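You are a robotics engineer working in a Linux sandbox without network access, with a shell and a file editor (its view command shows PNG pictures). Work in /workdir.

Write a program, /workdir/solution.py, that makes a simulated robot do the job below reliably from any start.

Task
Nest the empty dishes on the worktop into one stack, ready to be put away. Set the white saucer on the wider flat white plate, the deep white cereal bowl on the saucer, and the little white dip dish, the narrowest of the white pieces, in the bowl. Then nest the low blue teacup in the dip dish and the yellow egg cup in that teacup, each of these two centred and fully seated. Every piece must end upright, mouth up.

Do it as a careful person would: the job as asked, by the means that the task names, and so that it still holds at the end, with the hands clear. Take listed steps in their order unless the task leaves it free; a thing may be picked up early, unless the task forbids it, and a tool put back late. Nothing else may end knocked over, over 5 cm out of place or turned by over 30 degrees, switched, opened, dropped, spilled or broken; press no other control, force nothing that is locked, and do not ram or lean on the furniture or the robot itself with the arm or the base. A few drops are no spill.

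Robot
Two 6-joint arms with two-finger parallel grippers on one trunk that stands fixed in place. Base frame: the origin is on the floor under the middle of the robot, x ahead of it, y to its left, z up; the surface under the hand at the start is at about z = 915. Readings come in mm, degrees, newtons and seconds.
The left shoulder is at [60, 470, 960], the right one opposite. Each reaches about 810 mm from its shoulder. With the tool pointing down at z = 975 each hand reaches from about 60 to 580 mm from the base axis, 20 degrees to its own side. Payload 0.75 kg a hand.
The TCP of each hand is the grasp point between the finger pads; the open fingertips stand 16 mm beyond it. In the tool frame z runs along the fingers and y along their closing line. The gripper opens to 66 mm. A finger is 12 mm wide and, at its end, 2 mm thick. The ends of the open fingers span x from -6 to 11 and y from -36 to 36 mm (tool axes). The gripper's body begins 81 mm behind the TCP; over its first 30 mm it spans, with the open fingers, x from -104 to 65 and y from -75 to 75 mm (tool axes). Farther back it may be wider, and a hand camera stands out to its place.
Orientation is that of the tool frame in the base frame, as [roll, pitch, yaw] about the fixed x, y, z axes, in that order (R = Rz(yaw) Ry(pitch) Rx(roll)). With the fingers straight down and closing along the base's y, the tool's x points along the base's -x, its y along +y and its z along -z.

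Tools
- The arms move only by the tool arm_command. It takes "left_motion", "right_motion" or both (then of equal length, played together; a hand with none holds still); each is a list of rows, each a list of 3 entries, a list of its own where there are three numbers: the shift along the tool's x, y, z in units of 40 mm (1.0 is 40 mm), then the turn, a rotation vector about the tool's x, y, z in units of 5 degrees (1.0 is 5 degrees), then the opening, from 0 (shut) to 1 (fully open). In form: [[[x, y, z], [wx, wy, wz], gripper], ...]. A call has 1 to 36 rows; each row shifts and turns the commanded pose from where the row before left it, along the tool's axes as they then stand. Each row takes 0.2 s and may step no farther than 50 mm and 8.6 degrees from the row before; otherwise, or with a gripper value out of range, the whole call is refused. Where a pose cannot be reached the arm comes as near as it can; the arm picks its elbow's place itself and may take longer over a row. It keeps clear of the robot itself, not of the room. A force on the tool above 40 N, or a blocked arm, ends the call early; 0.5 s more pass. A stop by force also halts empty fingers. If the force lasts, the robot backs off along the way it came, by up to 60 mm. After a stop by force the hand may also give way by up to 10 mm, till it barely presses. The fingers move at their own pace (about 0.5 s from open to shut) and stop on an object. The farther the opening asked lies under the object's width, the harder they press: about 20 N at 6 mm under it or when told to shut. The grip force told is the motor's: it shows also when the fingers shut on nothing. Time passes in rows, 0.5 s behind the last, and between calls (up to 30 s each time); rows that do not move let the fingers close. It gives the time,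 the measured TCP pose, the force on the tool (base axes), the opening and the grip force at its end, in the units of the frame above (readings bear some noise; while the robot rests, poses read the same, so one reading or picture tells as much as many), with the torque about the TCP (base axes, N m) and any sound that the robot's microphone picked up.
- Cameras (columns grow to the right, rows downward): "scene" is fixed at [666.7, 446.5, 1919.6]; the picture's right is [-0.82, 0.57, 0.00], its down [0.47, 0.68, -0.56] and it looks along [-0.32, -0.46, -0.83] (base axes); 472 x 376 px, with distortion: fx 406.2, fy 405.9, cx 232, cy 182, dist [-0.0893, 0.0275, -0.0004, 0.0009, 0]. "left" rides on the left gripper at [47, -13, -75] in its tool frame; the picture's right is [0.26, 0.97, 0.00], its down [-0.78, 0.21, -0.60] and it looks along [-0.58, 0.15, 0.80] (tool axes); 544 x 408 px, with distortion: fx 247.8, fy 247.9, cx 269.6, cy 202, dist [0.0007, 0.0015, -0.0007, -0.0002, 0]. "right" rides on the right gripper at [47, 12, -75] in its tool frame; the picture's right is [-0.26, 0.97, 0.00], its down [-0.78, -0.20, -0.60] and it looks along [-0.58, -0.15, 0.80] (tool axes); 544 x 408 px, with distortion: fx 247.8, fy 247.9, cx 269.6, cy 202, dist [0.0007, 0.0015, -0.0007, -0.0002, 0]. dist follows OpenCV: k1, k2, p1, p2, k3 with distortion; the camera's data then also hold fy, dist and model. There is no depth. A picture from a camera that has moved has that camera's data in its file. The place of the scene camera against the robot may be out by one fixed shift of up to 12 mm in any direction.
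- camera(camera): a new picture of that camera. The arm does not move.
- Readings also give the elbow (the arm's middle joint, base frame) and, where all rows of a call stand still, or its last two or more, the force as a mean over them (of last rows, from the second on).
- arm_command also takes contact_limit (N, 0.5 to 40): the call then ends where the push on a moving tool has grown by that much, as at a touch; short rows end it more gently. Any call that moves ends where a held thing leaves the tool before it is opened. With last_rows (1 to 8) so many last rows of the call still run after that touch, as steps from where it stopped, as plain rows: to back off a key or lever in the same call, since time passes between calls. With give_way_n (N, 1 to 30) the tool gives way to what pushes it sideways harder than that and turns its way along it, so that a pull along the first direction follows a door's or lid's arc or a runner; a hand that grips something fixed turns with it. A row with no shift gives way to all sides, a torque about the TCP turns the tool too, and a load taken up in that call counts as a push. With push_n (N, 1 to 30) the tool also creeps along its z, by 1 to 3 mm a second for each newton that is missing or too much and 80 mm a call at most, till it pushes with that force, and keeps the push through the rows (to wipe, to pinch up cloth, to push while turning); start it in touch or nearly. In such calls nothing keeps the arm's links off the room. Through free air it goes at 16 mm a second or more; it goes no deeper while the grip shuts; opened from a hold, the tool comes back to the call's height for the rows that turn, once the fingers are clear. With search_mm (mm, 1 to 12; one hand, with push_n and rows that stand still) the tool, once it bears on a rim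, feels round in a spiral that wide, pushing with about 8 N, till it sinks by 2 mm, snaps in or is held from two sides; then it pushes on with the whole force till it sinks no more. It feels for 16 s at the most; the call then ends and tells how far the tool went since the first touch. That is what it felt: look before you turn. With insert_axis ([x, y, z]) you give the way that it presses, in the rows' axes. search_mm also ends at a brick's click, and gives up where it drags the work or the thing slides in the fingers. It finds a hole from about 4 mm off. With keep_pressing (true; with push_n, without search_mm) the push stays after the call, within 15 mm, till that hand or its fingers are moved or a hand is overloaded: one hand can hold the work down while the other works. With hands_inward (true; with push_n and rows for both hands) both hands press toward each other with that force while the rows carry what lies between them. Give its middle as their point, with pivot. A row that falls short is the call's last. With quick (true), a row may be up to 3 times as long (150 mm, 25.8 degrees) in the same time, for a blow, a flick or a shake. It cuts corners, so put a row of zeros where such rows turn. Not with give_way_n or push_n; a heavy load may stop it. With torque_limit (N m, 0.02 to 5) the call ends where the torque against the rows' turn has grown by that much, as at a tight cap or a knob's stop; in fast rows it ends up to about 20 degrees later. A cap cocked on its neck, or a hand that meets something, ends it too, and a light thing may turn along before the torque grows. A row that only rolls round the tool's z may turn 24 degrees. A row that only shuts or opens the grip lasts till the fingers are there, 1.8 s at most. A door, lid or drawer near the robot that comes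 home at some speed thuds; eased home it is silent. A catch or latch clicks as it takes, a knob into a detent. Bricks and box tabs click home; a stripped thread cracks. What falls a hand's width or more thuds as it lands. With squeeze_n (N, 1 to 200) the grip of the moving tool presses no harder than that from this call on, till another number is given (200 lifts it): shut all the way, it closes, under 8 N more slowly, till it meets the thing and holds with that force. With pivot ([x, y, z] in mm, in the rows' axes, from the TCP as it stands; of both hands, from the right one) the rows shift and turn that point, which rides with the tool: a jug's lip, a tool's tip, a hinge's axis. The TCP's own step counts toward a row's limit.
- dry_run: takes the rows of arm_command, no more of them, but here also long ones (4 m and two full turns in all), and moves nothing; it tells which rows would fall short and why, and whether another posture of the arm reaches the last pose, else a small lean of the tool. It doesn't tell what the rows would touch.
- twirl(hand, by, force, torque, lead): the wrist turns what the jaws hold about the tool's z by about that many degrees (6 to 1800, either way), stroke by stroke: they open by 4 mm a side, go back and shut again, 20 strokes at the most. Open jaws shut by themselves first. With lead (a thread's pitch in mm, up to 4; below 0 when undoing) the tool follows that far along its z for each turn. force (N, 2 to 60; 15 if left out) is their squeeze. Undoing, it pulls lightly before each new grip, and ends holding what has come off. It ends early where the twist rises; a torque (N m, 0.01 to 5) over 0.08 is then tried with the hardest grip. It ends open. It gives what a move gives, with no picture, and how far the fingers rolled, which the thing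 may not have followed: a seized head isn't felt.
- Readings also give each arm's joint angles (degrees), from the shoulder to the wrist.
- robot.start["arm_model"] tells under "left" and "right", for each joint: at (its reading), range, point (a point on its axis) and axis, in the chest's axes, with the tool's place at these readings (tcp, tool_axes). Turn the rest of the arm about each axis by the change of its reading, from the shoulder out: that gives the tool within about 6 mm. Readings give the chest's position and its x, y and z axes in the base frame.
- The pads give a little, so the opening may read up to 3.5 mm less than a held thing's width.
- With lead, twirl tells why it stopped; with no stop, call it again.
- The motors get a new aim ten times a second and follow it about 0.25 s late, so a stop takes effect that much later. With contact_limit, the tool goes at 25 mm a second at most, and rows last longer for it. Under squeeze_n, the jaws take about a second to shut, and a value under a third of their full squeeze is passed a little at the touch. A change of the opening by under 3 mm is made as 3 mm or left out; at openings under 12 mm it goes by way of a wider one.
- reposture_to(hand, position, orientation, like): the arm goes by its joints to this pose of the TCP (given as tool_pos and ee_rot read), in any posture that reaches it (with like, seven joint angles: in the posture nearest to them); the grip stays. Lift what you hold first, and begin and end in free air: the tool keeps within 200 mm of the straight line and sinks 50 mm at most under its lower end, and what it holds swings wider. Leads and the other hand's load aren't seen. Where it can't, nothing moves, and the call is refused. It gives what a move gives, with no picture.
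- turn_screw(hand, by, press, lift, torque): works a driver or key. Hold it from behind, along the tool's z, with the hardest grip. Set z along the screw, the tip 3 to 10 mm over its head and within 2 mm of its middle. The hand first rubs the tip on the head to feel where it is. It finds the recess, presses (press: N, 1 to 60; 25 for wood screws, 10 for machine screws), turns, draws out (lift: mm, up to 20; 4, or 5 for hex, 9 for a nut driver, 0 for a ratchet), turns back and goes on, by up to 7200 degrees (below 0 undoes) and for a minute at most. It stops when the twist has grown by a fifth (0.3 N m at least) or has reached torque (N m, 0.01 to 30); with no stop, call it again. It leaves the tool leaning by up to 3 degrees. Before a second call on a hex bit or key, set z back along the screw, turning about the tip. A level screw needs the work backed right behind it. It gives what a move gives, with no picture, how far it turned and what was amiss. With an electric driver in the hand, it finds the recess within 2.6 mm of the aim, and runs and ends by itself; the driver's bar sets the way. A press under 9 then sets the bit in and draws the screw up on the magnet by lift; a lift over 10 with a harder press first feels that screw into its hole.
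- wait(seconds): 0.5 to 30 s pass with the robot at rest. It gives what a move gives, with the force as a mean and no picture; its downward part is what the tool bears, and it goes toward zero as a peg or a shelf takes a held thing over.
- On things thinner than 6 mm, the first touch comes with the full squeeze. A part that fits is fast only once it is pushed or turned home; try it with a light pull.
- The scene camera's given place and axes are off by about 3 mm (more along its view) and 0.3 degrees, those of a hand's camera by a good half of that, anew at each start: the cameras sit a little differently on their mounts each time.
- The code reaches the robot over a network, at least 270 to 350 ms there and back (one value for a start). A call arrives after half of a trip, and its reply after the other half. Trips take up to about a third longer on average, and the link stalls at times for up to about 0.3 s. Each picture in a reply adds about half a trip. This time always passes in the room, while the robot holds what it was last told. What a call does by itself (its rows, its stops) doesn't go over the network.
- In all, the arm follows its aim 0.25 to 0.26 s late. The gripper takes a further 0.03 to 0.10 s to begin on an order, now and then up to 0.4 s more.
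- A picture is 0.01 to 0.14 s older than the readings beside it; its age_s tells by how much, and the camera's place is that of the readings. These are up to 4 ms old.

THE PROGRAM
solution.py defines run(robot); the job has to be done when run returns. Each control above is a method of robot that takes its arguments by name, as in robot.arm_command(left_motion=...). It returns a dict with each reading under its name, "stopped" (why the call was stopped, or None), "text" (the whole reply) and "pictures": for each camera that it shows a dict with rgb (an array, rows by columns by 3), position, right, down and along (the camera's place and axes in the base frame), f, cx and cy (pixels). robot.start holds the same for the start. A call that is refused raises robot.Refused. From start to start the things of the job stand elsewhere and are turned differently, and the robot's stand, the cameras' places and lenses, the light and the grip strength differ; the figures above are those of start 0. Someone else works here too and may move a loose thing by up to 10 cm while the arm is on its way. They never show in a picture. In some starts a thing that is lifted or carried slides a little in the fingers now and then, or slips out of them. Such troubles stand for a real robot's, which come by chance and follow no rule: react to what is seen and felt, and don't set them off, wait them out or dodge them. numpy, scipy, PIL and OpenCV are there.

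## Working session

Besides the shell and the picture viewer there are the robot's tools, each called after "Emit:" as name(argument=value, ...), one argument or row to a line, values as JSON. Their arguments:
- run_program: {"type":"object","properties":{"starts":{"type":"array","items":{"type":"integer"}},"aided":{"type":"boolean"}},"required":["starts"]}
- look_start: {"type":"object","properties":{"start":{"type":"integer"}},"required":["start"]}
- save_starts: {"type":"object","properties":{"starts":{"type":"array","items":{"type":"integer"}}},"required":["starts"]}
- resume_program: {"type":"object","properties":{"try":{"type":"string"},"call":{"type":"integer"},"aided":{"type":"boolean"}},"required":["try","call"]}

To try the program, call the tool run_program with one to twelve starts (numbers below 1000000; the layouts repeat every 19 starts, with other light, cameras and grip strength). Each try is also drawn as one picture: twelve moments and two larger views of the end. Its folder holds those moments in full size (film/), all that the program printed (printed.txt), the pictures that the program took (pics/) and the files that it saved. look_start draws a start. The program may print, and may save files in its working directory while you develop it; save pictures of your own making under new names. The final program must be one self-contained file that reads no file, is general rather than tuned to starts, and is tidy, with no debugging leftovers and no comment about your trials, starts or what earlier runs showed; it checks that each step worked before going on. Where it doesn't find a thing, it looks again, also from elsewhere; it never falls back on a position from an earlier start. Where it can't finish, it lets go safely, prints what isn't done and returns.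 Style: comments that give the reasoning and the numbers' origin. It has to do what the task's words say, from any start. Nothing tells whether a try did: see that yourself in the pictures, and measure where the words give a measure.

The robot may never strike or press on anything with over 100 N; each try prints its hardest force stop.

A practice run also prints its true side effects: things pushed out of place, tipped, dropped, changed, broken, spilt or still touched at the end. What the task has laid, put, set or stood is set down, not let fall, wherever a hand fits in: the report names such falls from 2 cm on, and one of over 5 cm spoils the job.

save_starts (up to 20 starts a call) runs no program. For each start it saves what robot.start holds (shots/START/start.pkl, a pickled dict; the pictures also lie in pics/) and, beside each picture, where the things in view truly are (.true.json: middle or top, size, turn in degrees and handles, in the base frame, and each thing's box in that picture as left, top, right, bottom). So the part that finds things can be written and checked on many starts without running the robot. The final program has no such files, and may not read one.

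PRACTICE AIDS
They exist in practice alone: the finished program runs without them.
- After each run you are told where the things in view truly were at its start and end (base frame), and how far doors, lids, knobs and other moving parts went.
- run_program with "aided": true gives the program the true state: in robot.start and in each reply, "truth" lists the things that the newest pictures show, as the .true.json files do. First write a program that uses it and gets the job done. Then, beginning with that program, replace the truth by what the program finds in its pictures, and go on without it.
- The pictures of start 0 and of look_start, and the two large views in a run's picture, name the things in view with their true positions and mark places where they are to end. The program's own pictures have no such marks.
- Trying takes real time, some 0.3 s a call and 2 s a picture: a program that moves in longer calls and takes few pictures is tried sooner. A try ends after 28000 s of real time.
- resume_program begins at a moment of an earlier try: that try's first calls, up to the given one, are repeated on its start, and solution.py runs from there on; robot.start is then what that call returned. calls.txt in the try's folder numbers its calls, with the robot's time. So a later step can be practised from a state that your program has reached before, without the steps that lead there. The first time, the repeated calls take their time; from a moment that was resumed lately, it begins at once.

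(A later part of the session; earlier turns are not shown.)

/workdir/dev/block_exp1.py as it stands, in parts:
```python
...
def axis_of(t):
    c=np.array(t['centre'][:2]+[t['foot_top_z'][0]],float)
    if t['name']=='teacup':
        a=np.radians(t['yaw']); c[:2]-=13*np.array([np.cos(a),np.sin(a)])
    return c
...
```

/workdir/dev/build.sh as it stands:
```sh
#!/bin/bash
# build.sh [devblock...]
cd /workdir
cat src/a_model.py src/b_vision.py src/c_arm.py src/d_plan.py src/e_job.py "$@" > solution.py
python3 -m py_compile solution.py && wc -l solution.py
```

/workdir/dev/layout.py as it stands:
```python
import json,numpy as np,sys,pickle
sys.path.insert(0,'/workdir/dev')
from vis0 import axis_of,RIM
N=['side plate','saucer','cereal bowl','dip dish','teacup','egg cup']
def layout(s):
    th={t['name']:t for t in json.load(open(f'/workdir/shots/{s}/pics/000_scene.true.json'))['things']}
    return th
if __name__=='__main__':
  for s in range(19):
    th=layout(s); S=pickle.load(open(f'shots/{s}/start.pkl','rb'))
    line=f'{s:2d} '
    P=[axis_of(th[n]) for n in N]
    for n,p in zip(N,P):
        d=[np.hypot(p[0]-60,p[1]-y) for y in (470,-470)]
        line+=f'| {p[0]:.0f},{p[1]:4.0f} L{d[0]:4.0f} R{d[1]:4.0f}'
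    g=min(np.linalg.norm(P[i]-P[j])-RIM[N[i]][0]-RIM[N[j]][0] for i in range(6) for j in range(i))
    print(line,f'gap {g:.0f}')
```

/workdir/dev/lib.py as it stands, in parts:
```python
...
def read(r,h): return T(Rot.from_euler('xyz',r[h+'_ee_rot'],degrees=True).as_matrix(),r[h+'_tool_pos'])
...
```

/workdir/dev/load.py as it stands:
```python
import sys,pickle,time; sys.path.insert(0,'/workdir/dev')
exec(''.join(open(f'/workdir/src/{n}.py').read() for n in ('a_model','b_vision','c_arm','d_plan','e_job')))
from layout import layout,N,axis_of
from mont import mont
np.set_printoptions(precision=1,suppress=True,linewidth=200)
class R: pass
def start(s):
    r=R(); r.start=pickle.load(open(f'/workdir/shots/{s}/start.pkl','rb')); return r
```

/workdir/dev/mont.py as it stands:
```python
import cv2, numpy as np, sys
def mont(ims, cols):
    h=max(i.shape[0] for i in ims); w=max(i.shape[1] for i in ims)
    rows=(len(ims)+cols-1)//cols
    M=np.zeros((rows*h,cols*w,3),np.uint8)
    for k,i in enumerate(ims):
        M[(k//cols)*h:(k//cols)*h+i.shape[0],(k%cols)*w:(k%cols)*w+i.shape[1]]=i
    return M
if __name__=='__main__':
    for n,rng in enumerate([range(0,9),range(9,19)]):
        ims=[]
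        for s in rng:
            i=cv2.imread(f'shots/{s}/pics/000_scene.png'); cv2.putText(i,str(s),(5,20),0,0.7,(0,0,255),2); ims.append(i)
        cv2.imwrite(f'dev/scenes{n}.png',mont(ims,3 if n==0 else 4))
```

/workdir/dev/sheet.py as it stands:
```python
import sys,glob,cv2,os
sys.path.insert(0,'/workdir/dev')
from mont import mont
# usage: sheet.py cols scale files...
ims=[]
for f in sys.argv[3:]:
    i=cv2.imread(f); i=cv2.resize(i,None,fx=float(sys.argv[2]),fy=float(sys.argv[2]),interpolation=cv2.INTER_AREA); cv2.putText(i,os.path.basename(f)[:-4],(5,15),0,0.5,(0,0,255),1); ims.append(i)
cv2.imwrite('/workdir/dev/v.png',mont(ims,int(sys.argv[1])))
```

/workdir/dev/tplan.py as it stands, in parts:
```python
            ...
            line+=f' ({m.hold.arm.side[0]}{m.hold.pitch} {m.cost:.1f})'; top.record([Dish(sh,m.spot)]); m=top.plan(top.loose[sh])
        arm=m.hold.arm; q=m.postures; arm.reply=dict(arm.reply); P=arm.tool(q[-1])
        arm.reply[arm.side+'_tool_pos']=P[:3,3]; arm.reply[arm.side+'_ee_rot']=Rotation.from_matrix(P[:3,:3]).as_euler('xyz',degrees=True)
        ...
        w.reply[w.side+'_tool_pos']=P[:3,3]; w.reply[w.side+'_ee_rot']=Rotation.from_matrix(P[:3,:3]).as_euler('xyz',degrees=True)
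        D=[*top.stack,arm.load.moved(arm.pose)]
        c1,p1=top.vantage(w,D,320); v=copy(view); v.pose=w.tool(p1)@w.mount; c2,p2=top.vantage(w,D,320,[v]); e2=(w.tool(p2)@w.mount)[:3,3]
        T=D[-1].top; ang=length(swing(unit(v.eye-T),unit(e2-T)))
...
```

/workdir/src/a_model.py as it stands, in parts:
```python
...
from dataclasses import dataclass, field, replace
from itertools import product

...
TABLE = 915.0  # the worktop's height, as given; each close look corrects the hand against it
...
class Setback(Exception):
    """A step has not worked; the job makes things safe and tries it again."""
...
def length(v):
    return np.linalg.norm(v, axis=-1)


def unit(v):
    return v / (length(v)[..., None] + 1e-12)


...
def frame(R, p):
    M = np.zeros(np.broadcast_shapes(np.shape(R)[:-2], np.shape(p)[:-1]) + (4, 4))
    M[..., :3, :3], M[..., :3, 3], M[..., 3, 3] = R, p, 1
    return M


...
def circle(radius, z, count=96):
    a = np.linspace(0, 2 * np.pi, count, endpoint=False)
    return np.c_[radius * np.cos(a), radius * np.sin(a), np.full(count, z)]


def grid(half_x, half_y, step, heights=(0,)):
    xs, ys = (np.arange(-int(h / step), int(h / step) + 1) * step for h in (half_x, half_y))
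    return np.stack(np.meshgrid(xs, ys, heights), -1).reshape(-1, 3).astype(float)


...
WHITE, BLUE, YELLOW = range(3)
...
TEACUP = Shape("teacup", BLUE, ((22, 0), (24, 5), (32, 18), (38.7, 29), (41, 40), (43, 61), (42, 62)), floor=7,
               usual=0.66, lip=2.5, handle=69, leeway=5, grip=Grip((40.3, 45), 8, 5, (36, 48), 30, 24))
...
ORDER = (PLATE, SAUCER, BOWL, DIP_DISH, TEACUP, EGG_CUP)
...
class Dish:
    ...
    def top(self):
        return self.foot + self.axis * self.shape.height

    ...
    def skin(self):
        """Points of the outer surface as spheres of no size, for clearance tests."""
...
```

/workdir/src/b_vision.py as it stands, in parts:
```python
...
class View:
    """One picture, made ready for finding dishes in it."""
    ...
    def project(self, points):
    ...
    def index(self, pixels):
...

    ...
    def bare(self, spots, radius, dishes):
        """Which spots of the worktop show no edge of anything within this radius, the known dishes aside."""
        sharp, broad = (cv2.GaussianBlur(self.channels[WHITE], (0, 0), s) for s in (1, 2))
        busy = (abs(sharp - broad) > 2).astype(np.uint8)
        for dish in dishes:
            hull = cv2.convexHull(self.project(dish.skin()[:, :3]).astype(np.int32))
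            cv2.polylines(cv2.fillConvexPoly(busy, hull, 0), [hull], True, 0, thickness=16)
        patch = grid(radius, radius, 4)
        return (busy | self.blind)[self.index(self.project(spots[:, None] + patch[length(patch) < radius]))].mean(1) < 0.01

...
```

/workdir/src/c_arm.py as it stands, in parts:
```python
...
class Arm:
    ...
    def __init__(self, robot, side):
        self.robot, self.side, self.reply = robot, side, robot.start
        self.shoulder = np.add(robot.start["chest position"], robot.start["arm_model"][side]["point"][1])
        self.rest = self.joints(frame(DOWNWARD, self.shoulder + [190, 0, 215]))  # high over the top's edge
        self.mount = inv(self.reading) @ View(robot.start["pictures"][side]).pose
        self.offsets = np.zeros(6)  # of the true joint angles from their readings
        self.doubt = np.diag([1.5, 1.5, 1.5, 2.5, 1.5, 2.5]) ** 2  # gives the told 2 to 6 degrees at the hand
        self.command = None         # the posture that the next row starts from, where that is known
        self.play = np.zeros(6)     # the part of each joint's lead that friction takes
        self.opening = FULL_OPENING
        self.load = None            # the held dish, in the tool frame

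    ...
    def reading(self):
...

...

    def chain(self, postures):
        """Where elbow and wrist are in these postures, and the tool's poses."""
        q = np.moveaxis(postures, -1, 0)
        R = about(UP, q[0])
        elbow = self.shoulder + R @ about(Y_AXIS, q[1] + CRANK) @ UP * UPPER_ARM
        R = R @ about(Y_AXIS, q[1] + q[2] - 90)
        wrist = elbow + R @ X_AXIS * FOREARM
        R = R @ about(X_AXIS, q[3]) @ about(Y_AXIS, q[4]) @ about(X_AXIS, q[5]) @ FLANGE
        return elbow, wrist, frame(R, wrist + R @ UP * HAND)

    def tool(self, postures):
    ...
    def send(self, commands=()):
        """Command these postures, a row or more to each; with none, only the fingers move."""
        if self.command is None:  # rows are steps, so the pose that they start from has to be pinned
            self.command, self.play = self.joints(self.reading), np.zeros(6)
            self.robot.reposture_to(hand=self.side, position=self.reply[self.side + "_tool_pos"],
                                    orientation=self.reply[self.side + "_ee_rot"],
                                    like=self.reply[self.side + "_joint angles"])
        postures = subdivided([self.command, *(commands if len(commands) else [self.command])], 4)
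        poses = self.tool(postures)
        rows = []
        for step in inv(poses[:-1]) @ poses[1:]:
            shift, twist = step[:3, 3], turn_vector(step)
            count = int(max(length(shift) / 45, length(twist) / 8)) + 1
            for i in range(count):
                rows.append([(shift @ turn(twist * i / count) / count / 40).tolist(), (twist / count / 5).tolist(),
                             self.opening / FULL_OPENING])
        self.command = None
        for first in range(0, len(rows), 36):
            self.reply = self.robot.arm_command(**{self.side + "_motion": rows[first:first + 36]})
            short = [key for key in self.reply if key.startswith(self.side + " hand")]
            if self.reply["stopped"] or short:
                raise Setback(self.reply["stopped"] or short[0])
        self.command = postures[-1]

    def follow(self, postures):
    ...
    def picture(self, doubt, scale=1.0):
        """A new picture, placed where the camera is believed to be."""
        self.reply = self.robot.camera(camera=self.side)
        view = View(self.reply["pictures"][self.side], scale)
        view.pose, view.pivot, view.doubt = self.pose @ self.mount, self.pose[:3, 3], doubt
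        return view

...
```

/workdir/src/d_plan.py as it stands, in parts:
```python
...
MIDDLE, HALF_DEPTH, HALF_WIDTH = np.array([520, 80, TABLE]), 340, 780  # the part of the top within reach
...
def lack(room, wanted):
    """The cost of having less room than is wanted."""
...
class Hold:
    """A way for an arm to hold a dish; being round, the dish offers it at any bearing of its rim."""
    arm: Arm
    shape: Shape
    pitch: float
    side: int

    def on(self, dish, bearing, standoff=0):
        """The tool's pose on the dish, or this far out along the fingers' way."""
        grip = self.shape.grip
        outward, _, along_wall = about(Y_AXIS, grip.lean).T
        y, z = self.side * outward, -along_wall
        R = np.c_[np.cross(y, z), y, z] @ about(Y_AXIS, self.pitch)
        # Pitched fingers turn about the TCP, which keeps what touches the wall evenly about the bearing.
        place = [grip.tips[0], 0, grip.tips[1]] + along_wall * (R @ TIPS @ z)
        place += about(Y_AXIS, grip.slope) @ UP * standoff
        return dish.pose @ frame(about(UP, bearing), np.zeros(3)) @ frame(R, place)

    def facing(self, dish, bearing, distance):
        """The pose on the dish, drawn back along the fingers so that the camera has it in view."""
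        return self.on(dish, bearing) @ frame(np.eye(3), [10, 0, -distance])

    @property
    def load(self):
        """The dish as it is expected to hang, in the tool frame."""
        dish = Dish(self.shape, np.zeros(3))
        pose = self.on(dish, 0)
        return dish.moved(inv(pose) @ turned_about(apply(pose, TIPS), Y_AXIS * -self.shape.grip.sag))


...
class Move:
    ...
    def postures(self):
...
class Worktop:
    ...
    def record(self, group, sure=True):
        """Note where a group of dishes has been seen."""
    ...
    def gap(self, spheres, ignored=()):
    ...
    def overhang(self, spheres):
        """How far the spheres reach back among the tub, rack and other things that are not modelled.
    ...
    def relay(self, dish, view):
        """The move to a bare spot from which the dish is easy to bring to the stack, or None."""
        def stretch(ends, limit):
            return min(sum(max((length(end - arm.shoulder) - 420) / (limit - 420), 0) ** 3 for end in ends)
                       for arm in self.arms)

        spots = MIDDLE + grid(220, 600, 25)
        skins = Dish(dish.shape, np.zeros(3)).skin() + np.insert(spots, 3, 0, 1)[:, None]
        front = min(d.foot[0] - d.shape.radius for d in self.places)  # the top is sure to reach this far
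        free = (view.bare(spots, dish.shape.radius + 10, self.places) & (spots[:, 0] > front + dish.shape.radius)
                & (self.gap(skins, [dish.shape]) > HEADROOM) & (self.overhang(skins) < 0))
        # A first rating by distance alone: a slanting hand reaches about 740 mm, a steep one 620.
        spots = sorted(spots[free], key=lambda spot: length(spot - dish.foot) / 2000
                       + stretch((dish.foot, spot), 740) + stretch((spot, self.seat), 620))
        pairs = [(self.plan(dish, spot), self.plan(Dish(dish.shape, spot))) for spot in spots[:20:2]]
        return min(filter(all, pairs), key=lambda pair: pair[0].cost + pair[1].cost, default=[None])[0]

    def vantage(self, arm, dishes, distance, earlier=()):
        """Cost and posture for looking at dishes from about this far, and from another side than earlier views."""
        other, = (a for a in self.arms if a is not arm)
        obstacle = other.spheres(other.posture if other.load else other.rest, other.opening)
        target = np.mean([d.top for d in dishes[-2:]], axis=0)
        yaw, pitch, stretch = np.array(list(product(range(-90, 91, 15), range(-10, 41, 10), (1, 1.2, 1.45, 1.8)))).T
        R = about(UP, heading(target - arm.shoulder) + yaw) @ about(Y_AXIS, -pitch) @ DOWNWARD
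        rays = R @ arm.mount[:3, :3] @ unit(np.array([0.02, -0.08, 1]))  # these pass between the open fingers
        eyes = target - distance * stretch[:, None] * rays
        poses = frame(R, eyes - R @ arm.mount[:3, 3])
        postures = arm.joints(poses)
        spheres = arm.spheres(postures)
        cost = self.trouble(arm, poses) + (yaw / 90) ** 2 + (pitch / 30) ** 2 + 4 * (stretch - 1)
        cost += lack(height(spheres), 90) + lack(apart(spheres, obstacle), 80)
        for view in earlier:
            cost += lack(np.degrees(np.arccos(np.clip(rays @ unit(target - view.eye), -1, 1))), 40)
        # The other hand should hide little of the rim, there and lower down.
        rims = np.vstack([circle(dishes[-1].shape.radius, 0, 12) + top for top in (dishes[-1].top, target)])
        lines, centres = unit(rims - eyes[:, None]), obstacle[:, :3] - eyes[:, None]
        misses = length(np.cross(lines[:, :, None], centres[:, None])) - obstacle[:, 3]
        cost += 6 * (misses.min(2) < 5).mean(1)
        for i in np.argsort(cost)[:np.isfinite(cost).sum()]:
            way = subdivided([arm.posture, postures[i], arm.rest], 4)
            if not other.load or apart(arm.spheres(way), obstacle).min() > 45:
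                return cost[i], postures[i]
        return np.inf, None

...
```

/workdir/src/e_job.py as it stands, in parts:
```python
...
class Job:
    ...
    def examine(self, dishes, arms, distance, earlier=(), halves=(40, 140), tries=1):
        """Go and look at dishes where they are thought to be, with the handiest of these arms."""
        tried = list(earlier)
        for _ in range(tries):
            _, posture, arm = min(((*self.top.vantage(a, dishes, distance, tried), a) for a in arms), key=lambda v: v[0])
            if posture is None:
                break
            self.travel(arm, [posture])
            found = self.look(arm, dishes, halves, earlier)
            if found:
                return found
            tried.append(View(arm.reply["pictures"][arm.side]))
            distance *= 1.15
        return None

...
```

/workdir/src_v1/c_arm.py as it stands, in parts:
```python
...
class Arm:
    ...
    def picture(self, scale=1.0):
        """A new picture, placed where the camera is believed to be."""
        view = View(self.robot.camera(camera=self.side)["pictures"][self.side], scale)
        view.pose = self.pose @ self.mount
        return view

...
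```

```bash
cd /workdir/dev; cat > tdbg.py <<'E'
from load import *
for s,k in ((8,4),(12,4)):
    r=start(s); job=Job(r); top=job.top; th=layout(s)
    for sh,n in zip(ORDER,N):
        top.record([Dish(sh,np.r_[axis_of(th[n])[:2],TABLE])])
    for sh in ORDER[1:k]:
        top.loose.pop(sh); top.stack.append(Dish(sh,top.seat))
    top.handle=th['teacup']['yaw']; print('handle',top.handle)
    dish=top.loose[ORDER[k]]
    op=top.plan
    def plan(d,spot=None):
        m=op(d,spot); print(d.foot,spot,m and (m.hold.arm.side,m.hold.pitch,m.bearings[0],m.bearings[-1],round(m.cost,1)), end=' | ' if spot is not None else '\n'); return m
    top.plan=plan
    top.relay(dish,View(r.start['pictures']['scene']))
E
python3 tdbg.py
```

```text
handle -84.0
[583.6 122.9 915. ] [ 420. -270.  915.] None | [ 420. -270.  915.] None ('right', -12, np.int64(225), np.int64(255), np.float64(1.0))
[583.6 122.9 915. ] [ 345. -245.  915.] None | [ 345. -245.  915.] None ('right', -12, np.int64(330), np.int64(270), np.float64(1.0))
[583.6 122.9 915. ] [ 420. -295.  915.] None | [ 420. -295.  915.] None ('right', -12, np.int64(225), np.int64(255), np.float64(0.9))
[583.6 122.9 915. ] [ 345. -270.  915.] None | [ 345. -270.  915.] None ('right', -12, np.int64(330), np.int64(270), np.float64(1.0))
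[583.6 122.9 915. ] [ 370. -295.  915.] None | [ 370. -295.  915.] None ('right', -12, np.int64(225), np.int64(255), np.float64(0.9))
[583.6 122.9 915. ] [ 345. -295.  915.] None | [ 345. -295.  915.] None ('right', -12, np.int64(225), np.int64(255), np.float64(0.9))
[583.6 122.9 915. ] [ 370. -320.  915.] None | [ 370. -320.  915.] None ('right', -12, np.int64(225), np.int64(255), np.float64(0.9))
[583.6 122.9 915. ] [ 345. -320.  915.] None | [ 345. -320.  915.] None ('right', -12, np.int64(225), np.int64(255), np.float64(0.9))
[583.6 122.9 915. ] [ 370. -345.  915.] None | [ 370. -345.  915.] None ('right', -12, np.int64(225), np.int64(255), np.float64(0.9))
[583.6 122.9 915. ] [ 345. -345.  915.] None | [ 345. -345.  915.] None ('right', -12, np.int64(225), np.int64(255), np.float64(0.9))
handle -16.0
[591.5  48.6 915. ] [ 395. -295.  915.] None | [ 395. -295.  915.] None ('right', -24, np.int64(285), np.int64(285), np.float64(0.8))
[591.5  48.6 915. ] [ 395. -320.  915.] None | [ 395. -320.  915.] None ('right', -24, np.int64(285), np.int64(285), np.float64(0.8))
[591.5  48.6 915. ] [ 420. -345.  915.] None | [ 420. -345.  915.] None ('right', -24, np.int64(285), np.int64(285), np.float64(0.9))
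[591.5  48.6 915. ] [ 395. -345.  915.] None | [ 395. -345.  915.] None ('right', -24, np.int64(285), np.int64(285), np.float64(0.8))
[591.5  48.6 915. ] [ 420. -370.  915.] None | [ 420. -370.  915.] None ('right', -24, np.int64(270), np.int64(270), np.float64(0.9))
[591.5  48.6 915. ] [ 445. -395.  915.] None | [ 445. -395.  915.] None ('right', -12, np.int64(255), np.int64(255), np.float64(0.9))
[591.5  48.6 915. ] [ 420. -395.  915.] None | [ 420. -395.  915.] None ('right', -12, np.int64(255), np.int64(255), np.float64(0.8))
[591.5  48.6 915. ] [ 445. -420.  915.] None | [ 445. -420.  915.] None ('right', -12, np.int64(255), np.int64(255), np.float64(0.9))
[591.5  48.6 915. ] [ 420. -420.  915.] None | [ 420. -420.  915.] None ('right', -12, np.int64(255), np.int64(255), np.float64(0.8))
[591.5  48.6 915. ] [ 470. -445.  915.] None | [ 470. -445.  915.] None ('right', -24, np.int64(240), np.int64(270), np.float64(1.0))
```

```bash
cd /workdir; python3 - <<'E'
p='src/d_plan.py'; s=open(p).read()
a=s.index('        def stretch(ends'); b=s.index('        spots = MIDDLE + grid(220')
s=s[:a]+'''        def stretch(*ends):
            return min(sum((length(end - arm.shoulder) / 650) ** 8 for end in ends) for arm in self.arms)

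'''+s[b:]
a=s.index('        # A first rating by distance'); b=s.index('    def vantage')
s=s[:a]+'''        # Distance alone says which spots are worth planning for.
        spots = sorted(spots[free], key=lambda spot: stretch(dish.foot, spot) + stretch(spot, self.seat))
        pairs = filter(all, ((self.plan(dish, spot), self.plan(Dish(dish.shape, spot))) for spot in spots))
        return min(islice(pairs, 12), key=lambda pair: pair[0].cost + pair[1].cost, default=[None])[0]

'''+s[b:]
open(p,'w').write(s)
p='src/a_model.py'; s=open(p).read()
s=s.replace("from itertools import product","from itertools import islice, product")
open(p,'w').write(s)
E
cd dev; sed -i 's/{m.cost:.1f})'"'"'; top.record/{m.cost:.1f} {m.spot[0]:.0f},{m.spot[1]:.0f})'"'"'; top.record/' tplan.py; timeout 570 python3 tplan.py 1 2 3 4 5 6 7 8 9 12 14 15 16 17 | cut -d'|' -f1,4-
```

```text
 1 |r-12 240>285 1.2 w0,1 38 |l-24 135>75 1.2 w1,2 39 (r-60 4.3 320,-345) |r-24 315>330 0.9 w2,2 38 3s
 2 |r-12 165>180 1.3 w2,3 52 |l-24 135>75 1.5 w1,1 39 (r-48 3.0 320,-345) |r-24 135>135 0.9 w2,3 40 3s
 3 |r-24 240>285 2.7 w1,2 41 |l-36 105>75 1.7 w1,2 43 (r-60 5.3 370,-345) |r-36 135>135 1.9 w2,3 40 3s
 4 |r-24 150>180 3.2 w2,3 37 |l-24 135>75 1.5 w1,2 43 (r-60 4.9 370,-320) |r-36 135>150 1.7 w2,3 40 3s
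 5 |l-24 195>195 1.3 w2,3 37 |l0 180>180 0.8 w2,3 44 (r-48 3.3 320,-70) |l-24 30>30 1.1 w2,3 42 6s
 6 |r-24 240>285 1.3 w1,2 37 |l-24 210>195 1.4 w2,3 42 (r-60 5.5 320,-295) |r-24 135>135 1.0 w2,3 40 3s
 7 |r-12 135>135 1.0 w3,3 43 (l-12 1.0 370,105) |r-36 165>165 1.9 w2,4 44 (r-48 2.7 345,-345) |r-12 120>120 0.5 w2,2 42 30s
 8 |r-24 240>285 1.4 w1,3 27 NONE 12s
 9 |r-12 135>135 1.1 w3,5 29 (r-48 4.3 345,-370) |r0 255>255 0.4 w2,4 30 (r-66 8.3 320,-345) |r-12 120>120 0.5 w3,4 29 6s
12 |r-24 240>270 1.5 w2,3 31 (l-48 2.7 395,30) |r-24 285>285 1.2 w2,3 32 (r-60 8.7 370,-370) |r-24 300>300 1.1 w3,4 29 19s
14 |r-12 150>150 1.1 w2,3 41 |l-24 210>180 1.6 w1,3 43 (r-48 3.1 320,-345) |r-12 135>135 0.6 w2,3 42 4s
15 |r-24 270>300 1.5 w1,1 38 |l-12 195>195 1.0 w2,3 57 (r-66 7.4 320,-345) |r-36 135>150 1.5 w2,3 38 3s
16 |r-24 240>300 1.4 w1,1 38 |l-24 210>210 1.4 w2,3 42 (r-60 5.2 320,-345) |r-36 315>330 1.4 w2,3 38 3s
17 |l-12 60>60 1.0 w1,2 44 |l-12 210>210 1.0 w3,3 46 (r-60 5.4 320,80) |l-24 45>45 0.9 w2,3 42 13s
```

```bash
cd /workdir/dev; cat > tdbg.py <<'E'
from load import *
for s,k in ((8,4),):
    r=start(s); job=Job(r); top=job.top; th=layout(s)
    for sh,n in zip(ORDER,N):
        top.record([Dish(sh,np.r_[axis_of(th[n])[:2],TABLE])])
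    for sh in ORDER[1:k]:
        top.loose.pop(sh); top.stack.append(Dish(sh,top.seat))
    top.handle=th['teacup']['yaw']; print('handle',top.handle)
    dish=top.loose[ORDER[k]]; view=View(r.start['pictures']['scene'])
    for spot in np.array([[x,y,915.] for x in (345,370,395,420) for y in (80,105,130)]):
        sk=Dish(dish.shape,spot).skin()
        print(spot,view.bare(spot[None],53,top.places),top.gap(sk,[TEACUP]).round(),top.overhang(sk).round(),[m and (m.hold.arm.side,m.hold.pitch,round(m.cost,1)) for m in (top.plan(dish,spot),top.plan(Dish(TEACUP,spot)))])
E
python3 tdbg.py
```

```text
handle -84.0
[345.  80. 915.] [False] 42.0 -185.0 [('left', -24, np.float64(1.4)), ('right', -24, np.float64(1.5))]
[345. 105. 915.] [False] 61.0 -210.0 [('left', -24, np.float64(1.4)), ('right', -36, np.float64(1.7))]
[345. 130. 915.] [False] 81.0 -225.0 [('left', -24, np.float64(1.4)), ('right', -36, np.float64(2.1))]
[370.  80. 915.] [False] 26.0 -160.0 [('left', -24, np.float64(1.5)), ('right', -36, np.float64(1.9))]
[370. 105. 915.] [False] 46.0 -185.0 [('left', -24, np.float64(1.4)), ('right', -36, np.float64(2.0))]
[370. 130. 915.] [False] 68.0 -200.0 [('left', -24, np.float64(1.4)), ('right', -36, np.float64(2.4))]
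[395.  80. 915.] [False] 13.0 -135.0 [('left', -24, np.float64(1.5)), ('right', -36, np.float64(1.9))]
[395. 105. 915.] [False] 35.0 -160.0 [('left', -24, np.float64(1.5)), ('right', -36, np.float64(2.2))]
[395. 130. 915.] [False] 59.0 -175.0 [('left', -24, np.float64(1.4)), ('right', -36, np.float64(3.3))]
[420.  80. 915.] [False] 6.0 -110.0 [('left', -24, np.float64(1.5)), ('right', -36, np.float64(2.1))]
[420. 105. 915.] [False] 28.0 -135.0 [('left', -24, np.float64(1.5)), ('right', -36, np.float64(2.9))]
[420. 130. 915.] [False] 53.0 -150.0 [('left', -24, np.float64(1.5)), None]
```

```bash
cd /workdir/dev; cat > tbare.py <<'E'
from load import *
for s in (8,12,7):
    r=start(s); view=View(r.start['pictures']['scene'])
    sharp, broad = (cv2.GaussianBlur(view.channels[WHITE], (0, 0), s) for s in (1, 2))
    im=view.picture['rgb'][:,:,::-1].copy()
    im[abs(sharp-broad)>2]=(0,0,255); im[view.blind]=(255,0,0)
    cv2.polylines(im,[view.project(circle(53,915)+[395,105,0]).astype(np.int32)],True,(0,255,0))
    cv2.imwrite(f'/tmp/b{s}.png',im)
E
python3 tbare.py; cd ..; python3 dev/sheet.py 3 1 /tmp/b{8,12,7}.png
```

```text
(no output)
```

View /workdir/dev/v.png

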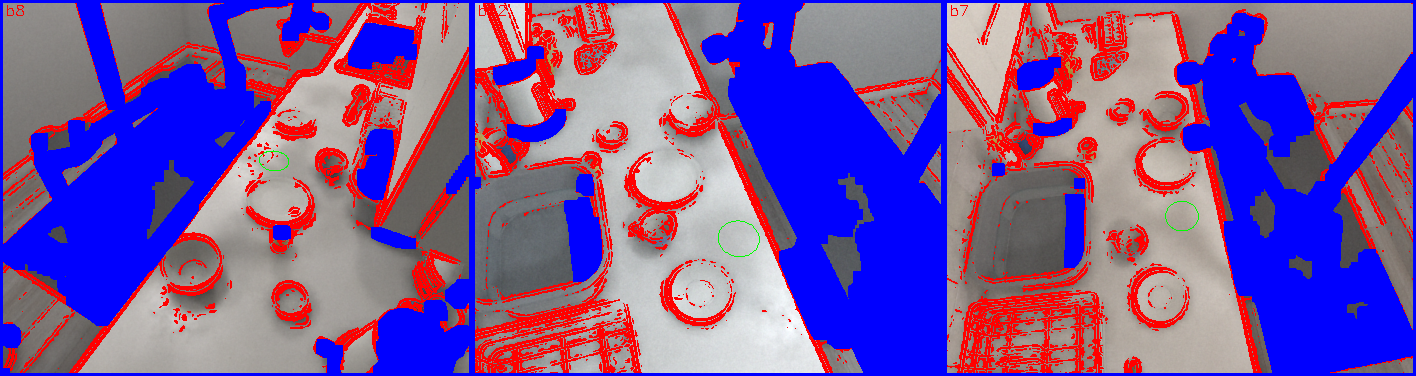

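```bash
cd /workdir; sed -i 's/busy = (abs(sharp - broad) > 2)/busy = (abs(sharp - broad) > 3)/; s/\.mean(1) < 0\.01/.mean(1) < 0.05/' src/b_vision.py; cd dev; timeout 570 python3 tplan.py 7 8 12 | cut -d'|' -f1,4-; cd ..; dev/build.sh dev/block_dev.py
```

```text
 7 |r-12 135>135 1.0 w3,3 43 (l-12 1.0 370,105) |r-36 165>165 1.9 w2,4 44 (r-48 2.7 345,-345) |r-12 120>120 0.5 w2,2 42 33s
 8 |r-24 240>285 1.4 w1,3 27 (l-24 1.4 345,80) |r-24 180>165 1.5 w2,3 43 |r-24 315>315 1.1 w2,3 44 26s
12 |r-24 240>270 1.5 w2,3 31 (l-48 2.6 370,5) |r-24 285>285 1.1 w2,3 32 (r-60 8.7 370,-370) |r-24 300>300 1.1 w3,4 29 6s
1408 solution.py
```

Emit:
run_program(
  starts=[10,13,18],
  aided=true,
)

```text
start 10: the program ran to its end; ended at 19 s after 9 calls; force stops 0; side effects: none; picture: runs/013_start10/film.png
truly, at the start (base frame, mm): saucer middle [297.0, 235.0, 925.0], turned 43.0 degrees; side plate middle [358.0, -91.0, 925.0], turned 73.0 degrees; cereal bowl middle [339.0, -372.0, 949.0], turned 79.0 degrees; dip dish middle [524.0, -287.0, 930.0], turned 139.0 degrees; teacup middle [472.0, 153.0, 946.0], turned -99.0 degrees; egg cup middle [652.0, -301.0, 946.0], turned 163.0 degrees; dish brush middle [530.0, 530.0, 935.0], turned 88.0 degrees
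truly, at the end (base frame, mm): saucer middle [297.0, 235.0, 925.0], turned 43.0 degrees; side plate middle [358.0, -91.0, 925.0], turned 73.0 degrees; cereal bowl middle [339.0, -372.0, 949.0], turned 79.0 degrees; dip dish middle [524.0, -287.0, 930.0], turned 139.0 degrees; teacup middle [472.0, 153.0, 946.0], turned -99.0 degrees; egg cup middle [652.0, -301.0, 946.0], turned 163.0 degrees
ENDED KeyError('left_ee_rot')

start 13: the program ran to its end; ended at 23 s after 9 calls; force stops 0; side effects: none; picture: runs/013_start13/film.png
truly, at the start (base frame, mm): saucer middle [273.0, 283.0, 925.0], turned -94.0 degrees; side plate middle [352.0, 55.0, 925.0], turned -2.0 degrees; cereal bowl middle [346.0, -208.0, 949.0], turned -76.0 degrees; dip dish middle [547.0, -148.0, 930.0], turned 48.0 degrees; teacup middle [497.0, 262.0, 946.0], turned 172.0 degrees; egg cup middle [537.0, 47.0, 946.0], turned 107.0 degrees
truly, at the end (base frame, mm): saucer middle [273.0, 283.0, 925.0], turned -94.0 degrees; side plate middle [352.0, 55.0, 925.0], turned -2.0 degrees; cereal bowl middle [346.0, -208.0, 949.0], turned -76.0 degrees; dip dish middle [547.0, -148.0, 930.0], turned 48.0 degrees; teacup middle [497.0, 262.0, 946.0], turned 172.0 degrees; egg cup middle [537.0, 47.0, 946.0], turned 107.0 degrees; blue dish cloth middle [566.0, -586.0, 919.0], its own corners [[584.0, -589.0, 917.0], [485.0, -655.0, 919.0], [631.0, -643.0, 916.0], [623.0, -498.0, 918.0]], 73% lying open
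ENDED KeyError('left_ee_rot')

start 18: the program ran to its end; ended at 12 s after 6 calls; force stops 0; side effects: none; picture: runs/013_start18/film.png
truly, at the start (base frame, mm): saucer middle [287.0, 715.0, 925.0], turned 153.0 degrees; side plate middle [373.0, 362.0, 925.0], turned -107.0 degrees; cereal bowl middle [306.0, 68.0, 949.0], turned -52.0 degrees; dip dish middle [531.0, 85.0, 930.0], turned 100.0 degrees; teacup middle [521.0, 648.0, 946.0], turned 36.0 degrees; egg cup middle [634.0, 278.0, 946.0], turned 130.0 degrees; ice cube tray middle [540.0, -520.0, 931.0], turned -88.0 degrees; blue dish cloth middle [566.0, -286.0, 919.0], its own corners [[584.0, -289.0, 917.0], [485.0, -355.0, 919.0], [631.0, -343.0, 916.0], [623.0, -198.0, 918.0]], 73% lying open; teaspoon middle [655.0, -530.0, 922.0], turned -80.0 degrees
truly, at the end (base frame, mm): saucer middle [287.0, 715.0, 925.0], turned 153.0 degrees; side plate middle [373.0, 362.0, 925.0], turned -107.0 degrees; cereal bowl middle [306.0, 68.0, 949.0], turned -52.0 degrees; dip dish middle [531.0, 85.0, 930.0], turned 100.0 degrees; teacup middle [521.0, 648.0, 946.0], turned 36.0 degrees; egg cup middle [634.0, 278.0, 946.0], turned 130.0 degrees; ice cube tray middle [540.0, -520.0, 931.0], turned -88.0 degrees; blue dish cloth middle [566.0, -286.0, 919.0], its own corners [[584.0, -289.0, 917.0], [485.0, -355.0, 919.0], [631.0, -343.0, 916.0], [623.0, -198.0, 918.0]], 73% lying open; teaspoon middle [655.0, -530.0, 922.0], turned -80.0 degrees
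ENDED KeyError('left_ee_rot')
```

```bash
cd /workdir; python3 - <<'E'
p='src/c_arm.py'; s=open(p).read()
s=s.replace('''        self.robot, self.side, self.reply = robot, side, robot.start
''','''        self.robot, self.side = robot, side
        self.read(robot.start)
''')
a=s.index('    @property\n    def reading'); b=s.index('    @property\n    def posture')
s=s[:a]+'''    def read(self, reply):
        self.width, self.angles = reply[self.side + "_grip_width"], reply[self.side + "_joint angles"]
        R = Rotation.from_euler("xyz", reply[self.side + "_ee_rot"], degrees=True).as_matrix()
        self.reading = frame(R, reply[self.side + "_tool_pos"])

'''+s[b:]
a=s.index('    @property\n    def width'); b=s.index('    def chain')
s=s[:a]+s[b:]
s=s.replace('''            self.robot.reposture_to(hand=self.side, position=self.reply[self.side + "_tool_pos"],
                                    orientation=self.reply[self.side + "_ee_rot"],
                                    like=self.reply[self.side + "_joint angles"])
''','''            rotation = Rotation.from_matrix(self.reading[:3, :3]).as_euler("xyz", degrees=True)
            self.robot.reposture_to(hand=self.side, position=self.reading[:3, 3].tolist(),
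                                    orientation=rotation.tolist(), like=self.angles)
''')
s=s.replace('''            self.reply = self.robot.arm_command(**{self.side + "_motion": rows[first:first + 36]})
            short = [key for key in self.reply if key.startswith(self.side + " hand")]
            if self.reply["stopped"] or short:
                raise Setback(self.reply["stopped"] or short[0])
''','''            reply = self.robot.arm_command(**{self.side + "_motion": rows[first:first + 36]})
            self.read(reply)
            short = [key for key in reply if key.startswith(self.side + " hand")]
            if reply["stopped"] or short:
                raise Setback(reply["stopped"] or short[0])
''')
s=s.replace('''        self.reply = self.robot.camera(camera=self.side)
        view = View(self.reply["pictures"][self.side], scale)
''','''        view = View(self.robot.camera(camera=self.side)["pictures"][self.side], scale)
        self.reading = view.pose @ inv(self.mount)
''')
s=s.replace('''    def chain(self''','''    @property
    def eye(self):
        return (self.pose @ self.mount)[:3, 3]

    def chain(self''')
open(p,'w').write(s)
p='src/d_plan.py'; s=open(p).read()
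s=s.replace('''        for view in earlier:
            cost += lack(np.degrees(np.arccos(np.clip(rays @ unit(target - view.eye), -1, 1))), 40)''','''        for eye in earlier:
            cost += lack(np.degrees(np.arccos(np.clip(rays @ unit(target - eye), -1, 1))), 40)''').replace("from another side than earlier views","from another side than the earlier eyes")
open(p,'w').write(s)
p='src/e_job.py'; s=open(p).read()
s=s.replace("tried = list(earlier)","tried = [view.eye for view in earlier]").replace('tried.append(View(arm.reply["pictures"][arm.side]))','tried.append(arm.eye)')
open(p,'w').write(s)
p='dev/tplan.py'; s=open(p).read()
a=s.index("        arm=m.hold.arm; q="); b=s.index("        D=[*top.stack")
s=s[:a]+'''        arm=m.hold.arm; arm.reading=arm.tool(m.postures[-1])
        arm.load=m.hold.load; arm.opening=0; top.loose.pop(sh)
        w,=[a for a in job.arms if a is not arm]; w.reading=w.tool(w.rest); w.opening=66
'''+s[b:]
s=s.replace("top.vantage(w,D,320,[v])","top.vantage(w,D,320,[v.eye])")
open(p,'w').write(s)
E
cd dev; python3 tplan.py 10; cd ..; dev/build.sh dev/block_dev.py; cat runs/013_start10/trace.txt | head -20
```

```text
10 |r0 270>300 1.6 w1,1 37 |r0 255>255 0.3 w1,1 38 |r-12 285>285 0.7 w1,2 42 |l-36 105>60 1.8 w1,1 40 |r-36 105>135 1.5 w2,3 43 1s
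1410 solution.py
.look(arm, dishes, halves, earlier)
  File "solution.py", line 1048, in look
    view = arm.picture(doubt, scale)
  File "solution.py", line 1365, in picture
    v=_picture(self,*a,**k); v.picture['n']=SPY[0].n; PICS[SPY[0].n]=v.picture; return v
  File "solution.py", line 729, in picture
    view.pose, view.pivot, view.doubt = self.pose @ self.mount, self.pose[:3, 3], doubt
                                        ^^^^^^^^^
  File "solution.py", line 624, in pose
    return self.tool(self.posture)
                     ^^^^^^^^^^^^
  File "solution.py", line 620, in posture
    return self.joints(self.reading) + self.offsets
                       ^^^^^^^^^^^^
  File "solution.py", line 615, in reading
    R = Rotation.from_euler("xyz", self.reply[self.side + "_ee_rot"], degrees=True).as_matrix()
                                   ~~~~~~~~~~^^^^^^^^^^^^^^^^^^^^^^^
KeyError: 'left_ee_rot'

calls 9 real 32 cpu 4
```

Emit:
run_program(
  starts=[10,13,18],
  aided=true,
)

```text
start 10: the program ran to its end; ended at 70 s after 31 calls; force stops 1, the hardest at 40 N; side effects: saucer is still touched; picture: runs/014_start10/film.png
truly, at the start (base frame, mm): saucer middle [297.0, 235.0, 925.0], turned 43.0 degrees; side plate middle [358.0, -91.0, 925.0], turned 73.0 degrees; cereal bowl middle [339.0, -372.0, 949.0], turned 79.0 degrees; dip dish middle [524.0, -287.0, 930.0], turned 139.0 degrees; teacup middle [472.0, 153.0, 946.0], turned -99.0 degrees; egg cup middle [652.0, -301.0, 946.0], turned 163.0 degrees; dish brush middle [530.0, 530.0, 935.0], turned 88.0 degrees
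truly, at the end (base frame, mm): saucer middle [297.0, 234.0, 1001.0], turned 41.0 degrees; side plate middle [358.0, -91.0, 925.0], turned 73.0 degrees; cereal bowl middle [339.0, -372.0, 949.0], turned 79.0 degrees; dip dish middle [524.0, -287.0, 930.0], turned 139.0 degrees; teacup middle [472.0, 153.0, 946.0], turned -99.0 degrees; egg cup middle [652.0, -301.0, 946.0], turned 163.0 degrees; dish brush middle [530.0, 530.0, 935.0], turned 88.0 degrees
truly, parts that move: kettle switch turns from 0 (shut) to 14 (open) degrees: 0 at the start, 0 to 0 on the way, 0 at the end; kettle lid turns from 0 (shut) to 82 (open) degrees: -0 at the start, -0 to -0 on the way, -0 at the end; spray bottle trigger turns from 0 (shut) to 20 (open) degrees: -0 at the start, -0 to -0 on the way, -0 at the end
Trying again: stopped in row 3 (right hand): the force on the tool passed its limit at 40 N (the readings are from after the stop); the commanded pose is now the measured one
ENDED Lost('holding')

start 13: the program ran to its end; ended at 396 s after 175 calls; force stops 0; side effects: none; picture: runs/014_start13/film.png
truly, at the start (base frame, mm): saucer middle [273.0, 283.0, 925.0], turned -94.0 degrees; side plate middle [352.0, 55.0, 925.0], turned -2.0 degrees; cereal bowl middle [346.0, -208.0, 949.0], turned -76.0 degrees; dip dish middle [547.0, -148.0, 930.0], turned 48.0 degrees; teacup middle [497.0, 262.0, 946.0], turned 172.0 degrees; egg cup middle [537.0, 47.0, 946.0], turned 107.0 degrees
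truly, at the end (base frame, mm): saucer middle [355.0, 62.0, 931.0], turned -97.0 degrees; side plate middle [354.0, 61.0, 925.0], turned 2.0 degrees; cereal bowl middle [359.0, 61.0, 961.0], turned -51.0 degrees; dip dish middle [369.0, 61.0, 952.0], turned 82.0 degrees; teacup middle [497.0, 262.0, 946.0], turned 172.0 degrees; egg cup middle [537.0, 47.0, 946.0], turned 107.0 degrees; dish brush middle [530.0, 730.0, 935.0], turned 88.0 degrees; blue dish cloth middle [566.0, -586.0, 919.0], its own corners [[584.0, -589.0, 917.0], [485.0, -655.0, 919.0], [631.0, -643.0, 916.0], [623.0, -498.0, 918.0]], 73% lying open
truly, parts that move: kettle switch turns from 0 (shut) to 14 (open) degrees: 0 at the start, 0 to 0 on the way, 0 at the end; top drawer slides from 0 (shut) to 575 (open) mm: 0 at the start, 0 to 0 on the way, 0 at the end; left base cupboard door turns from 0 (shut) to 108 (open) degrees: 0 at the start, 0 to 0 on the way, 0 at the end; kettle lid turns from 0 (shut) to 82 (open) degrees: -0 at the start, -0 to -0 on the way, -0 at the end; spray bottle trigger turns from 0 (shut) to 20 (open) degrees: -0 at the start, -0 to -0 on the way, -0 at the end
Trying again: the saucer is not where it was
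The dip dish does not sit well.
Trying again: the dip dish is not where it was
ENDED Lost('the dip dish is nowhere to be seen')

start 18: the program ran to its end; ended at 83 s after 34 calls; force stops 1, the hardest at 40 N; side effects: saucer is still touched; picture: runs/014_start18/film.png
truly, at the start (base frame, mm): saucer middle [287.0, 715.0, 925.0], turned 153.0 degrees; side plate middle [373.0, 362.0, 925.0], turned -107.0 degrees; cereal bowl middle [306.0, 68.0, 949.0], turned -52.0 degrees; dip dish middle [531.0, 85.0, 930.0], turned 100.0 degrees; teacup middle [521.0, 648.0, 946.0], turned 36.0 degrees; egg cup middle [634.0, 278.0, 946.0], turned 130.0 degrees; ice cube tray middle [540.0, -520.0, 931.0], turned -88.0 degrees; blue dish cloth middle [566.0, -286.0, 919.0], its own corners [[584.0, -289.0, 917.0], [485.0, -355.0, 919.0], [631.0, -343.0, 916.0], [623.0, -198.0, 918.0]], 73% lying open; teaspoon middle [655.0, -530.0, 922.0], turned -80.0 degrees
truly, at the end (base frame, mm): saucer middle [377.0, 355.0, 980.0], turned 107.0 degrees; side plate middle [373.0, 362.0, 925.0], turned -107.0 degrees; cereal bowl middle [315.0, 1.0, 949.0], turned -54.0 degrees; dip dish middle [531.0, 85.0, 930.0], turned 100.0 degrees; teacup middle [521.0, 648.0, 946.0], turned 36.0 degrees; egg cup middle [634.0, 278.0, 946.0], turned 130.0 degrees; kettle switch middle [678.0, 6.0, 953.0], turned to 0.0 degrees (shut 0.0, open 14.0); washing up bowl middle [765.0, 535.0, 990.0], turned -90.0 degrees
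truly, parts that move: spray bottle trigger turns from 0 (shut) to 20 (open) degrees: -0 at the start, -0 to -0 on the way, -0 at the end; kettle switch turns from 0 (shut) to 14 (open) degrees: 0 at the start, 0 to 0 on the way, 0 at the end; kettle lid turns from 0 (shut) to 82 (open) degrees: -0 at the start, -0 to -0 on the way, -0 at the end; top drawer slides from 0 (shut) to 575 (open) mm: 0 at the start, 0 to 0 on the way, 0 at the end
Trying again: stopped in row 5 (right hand): the force on the tool passed its limit at 40 N (the readings are from after the stop); the commanded pose is now the measured one
ENDED Lost('holding')
```

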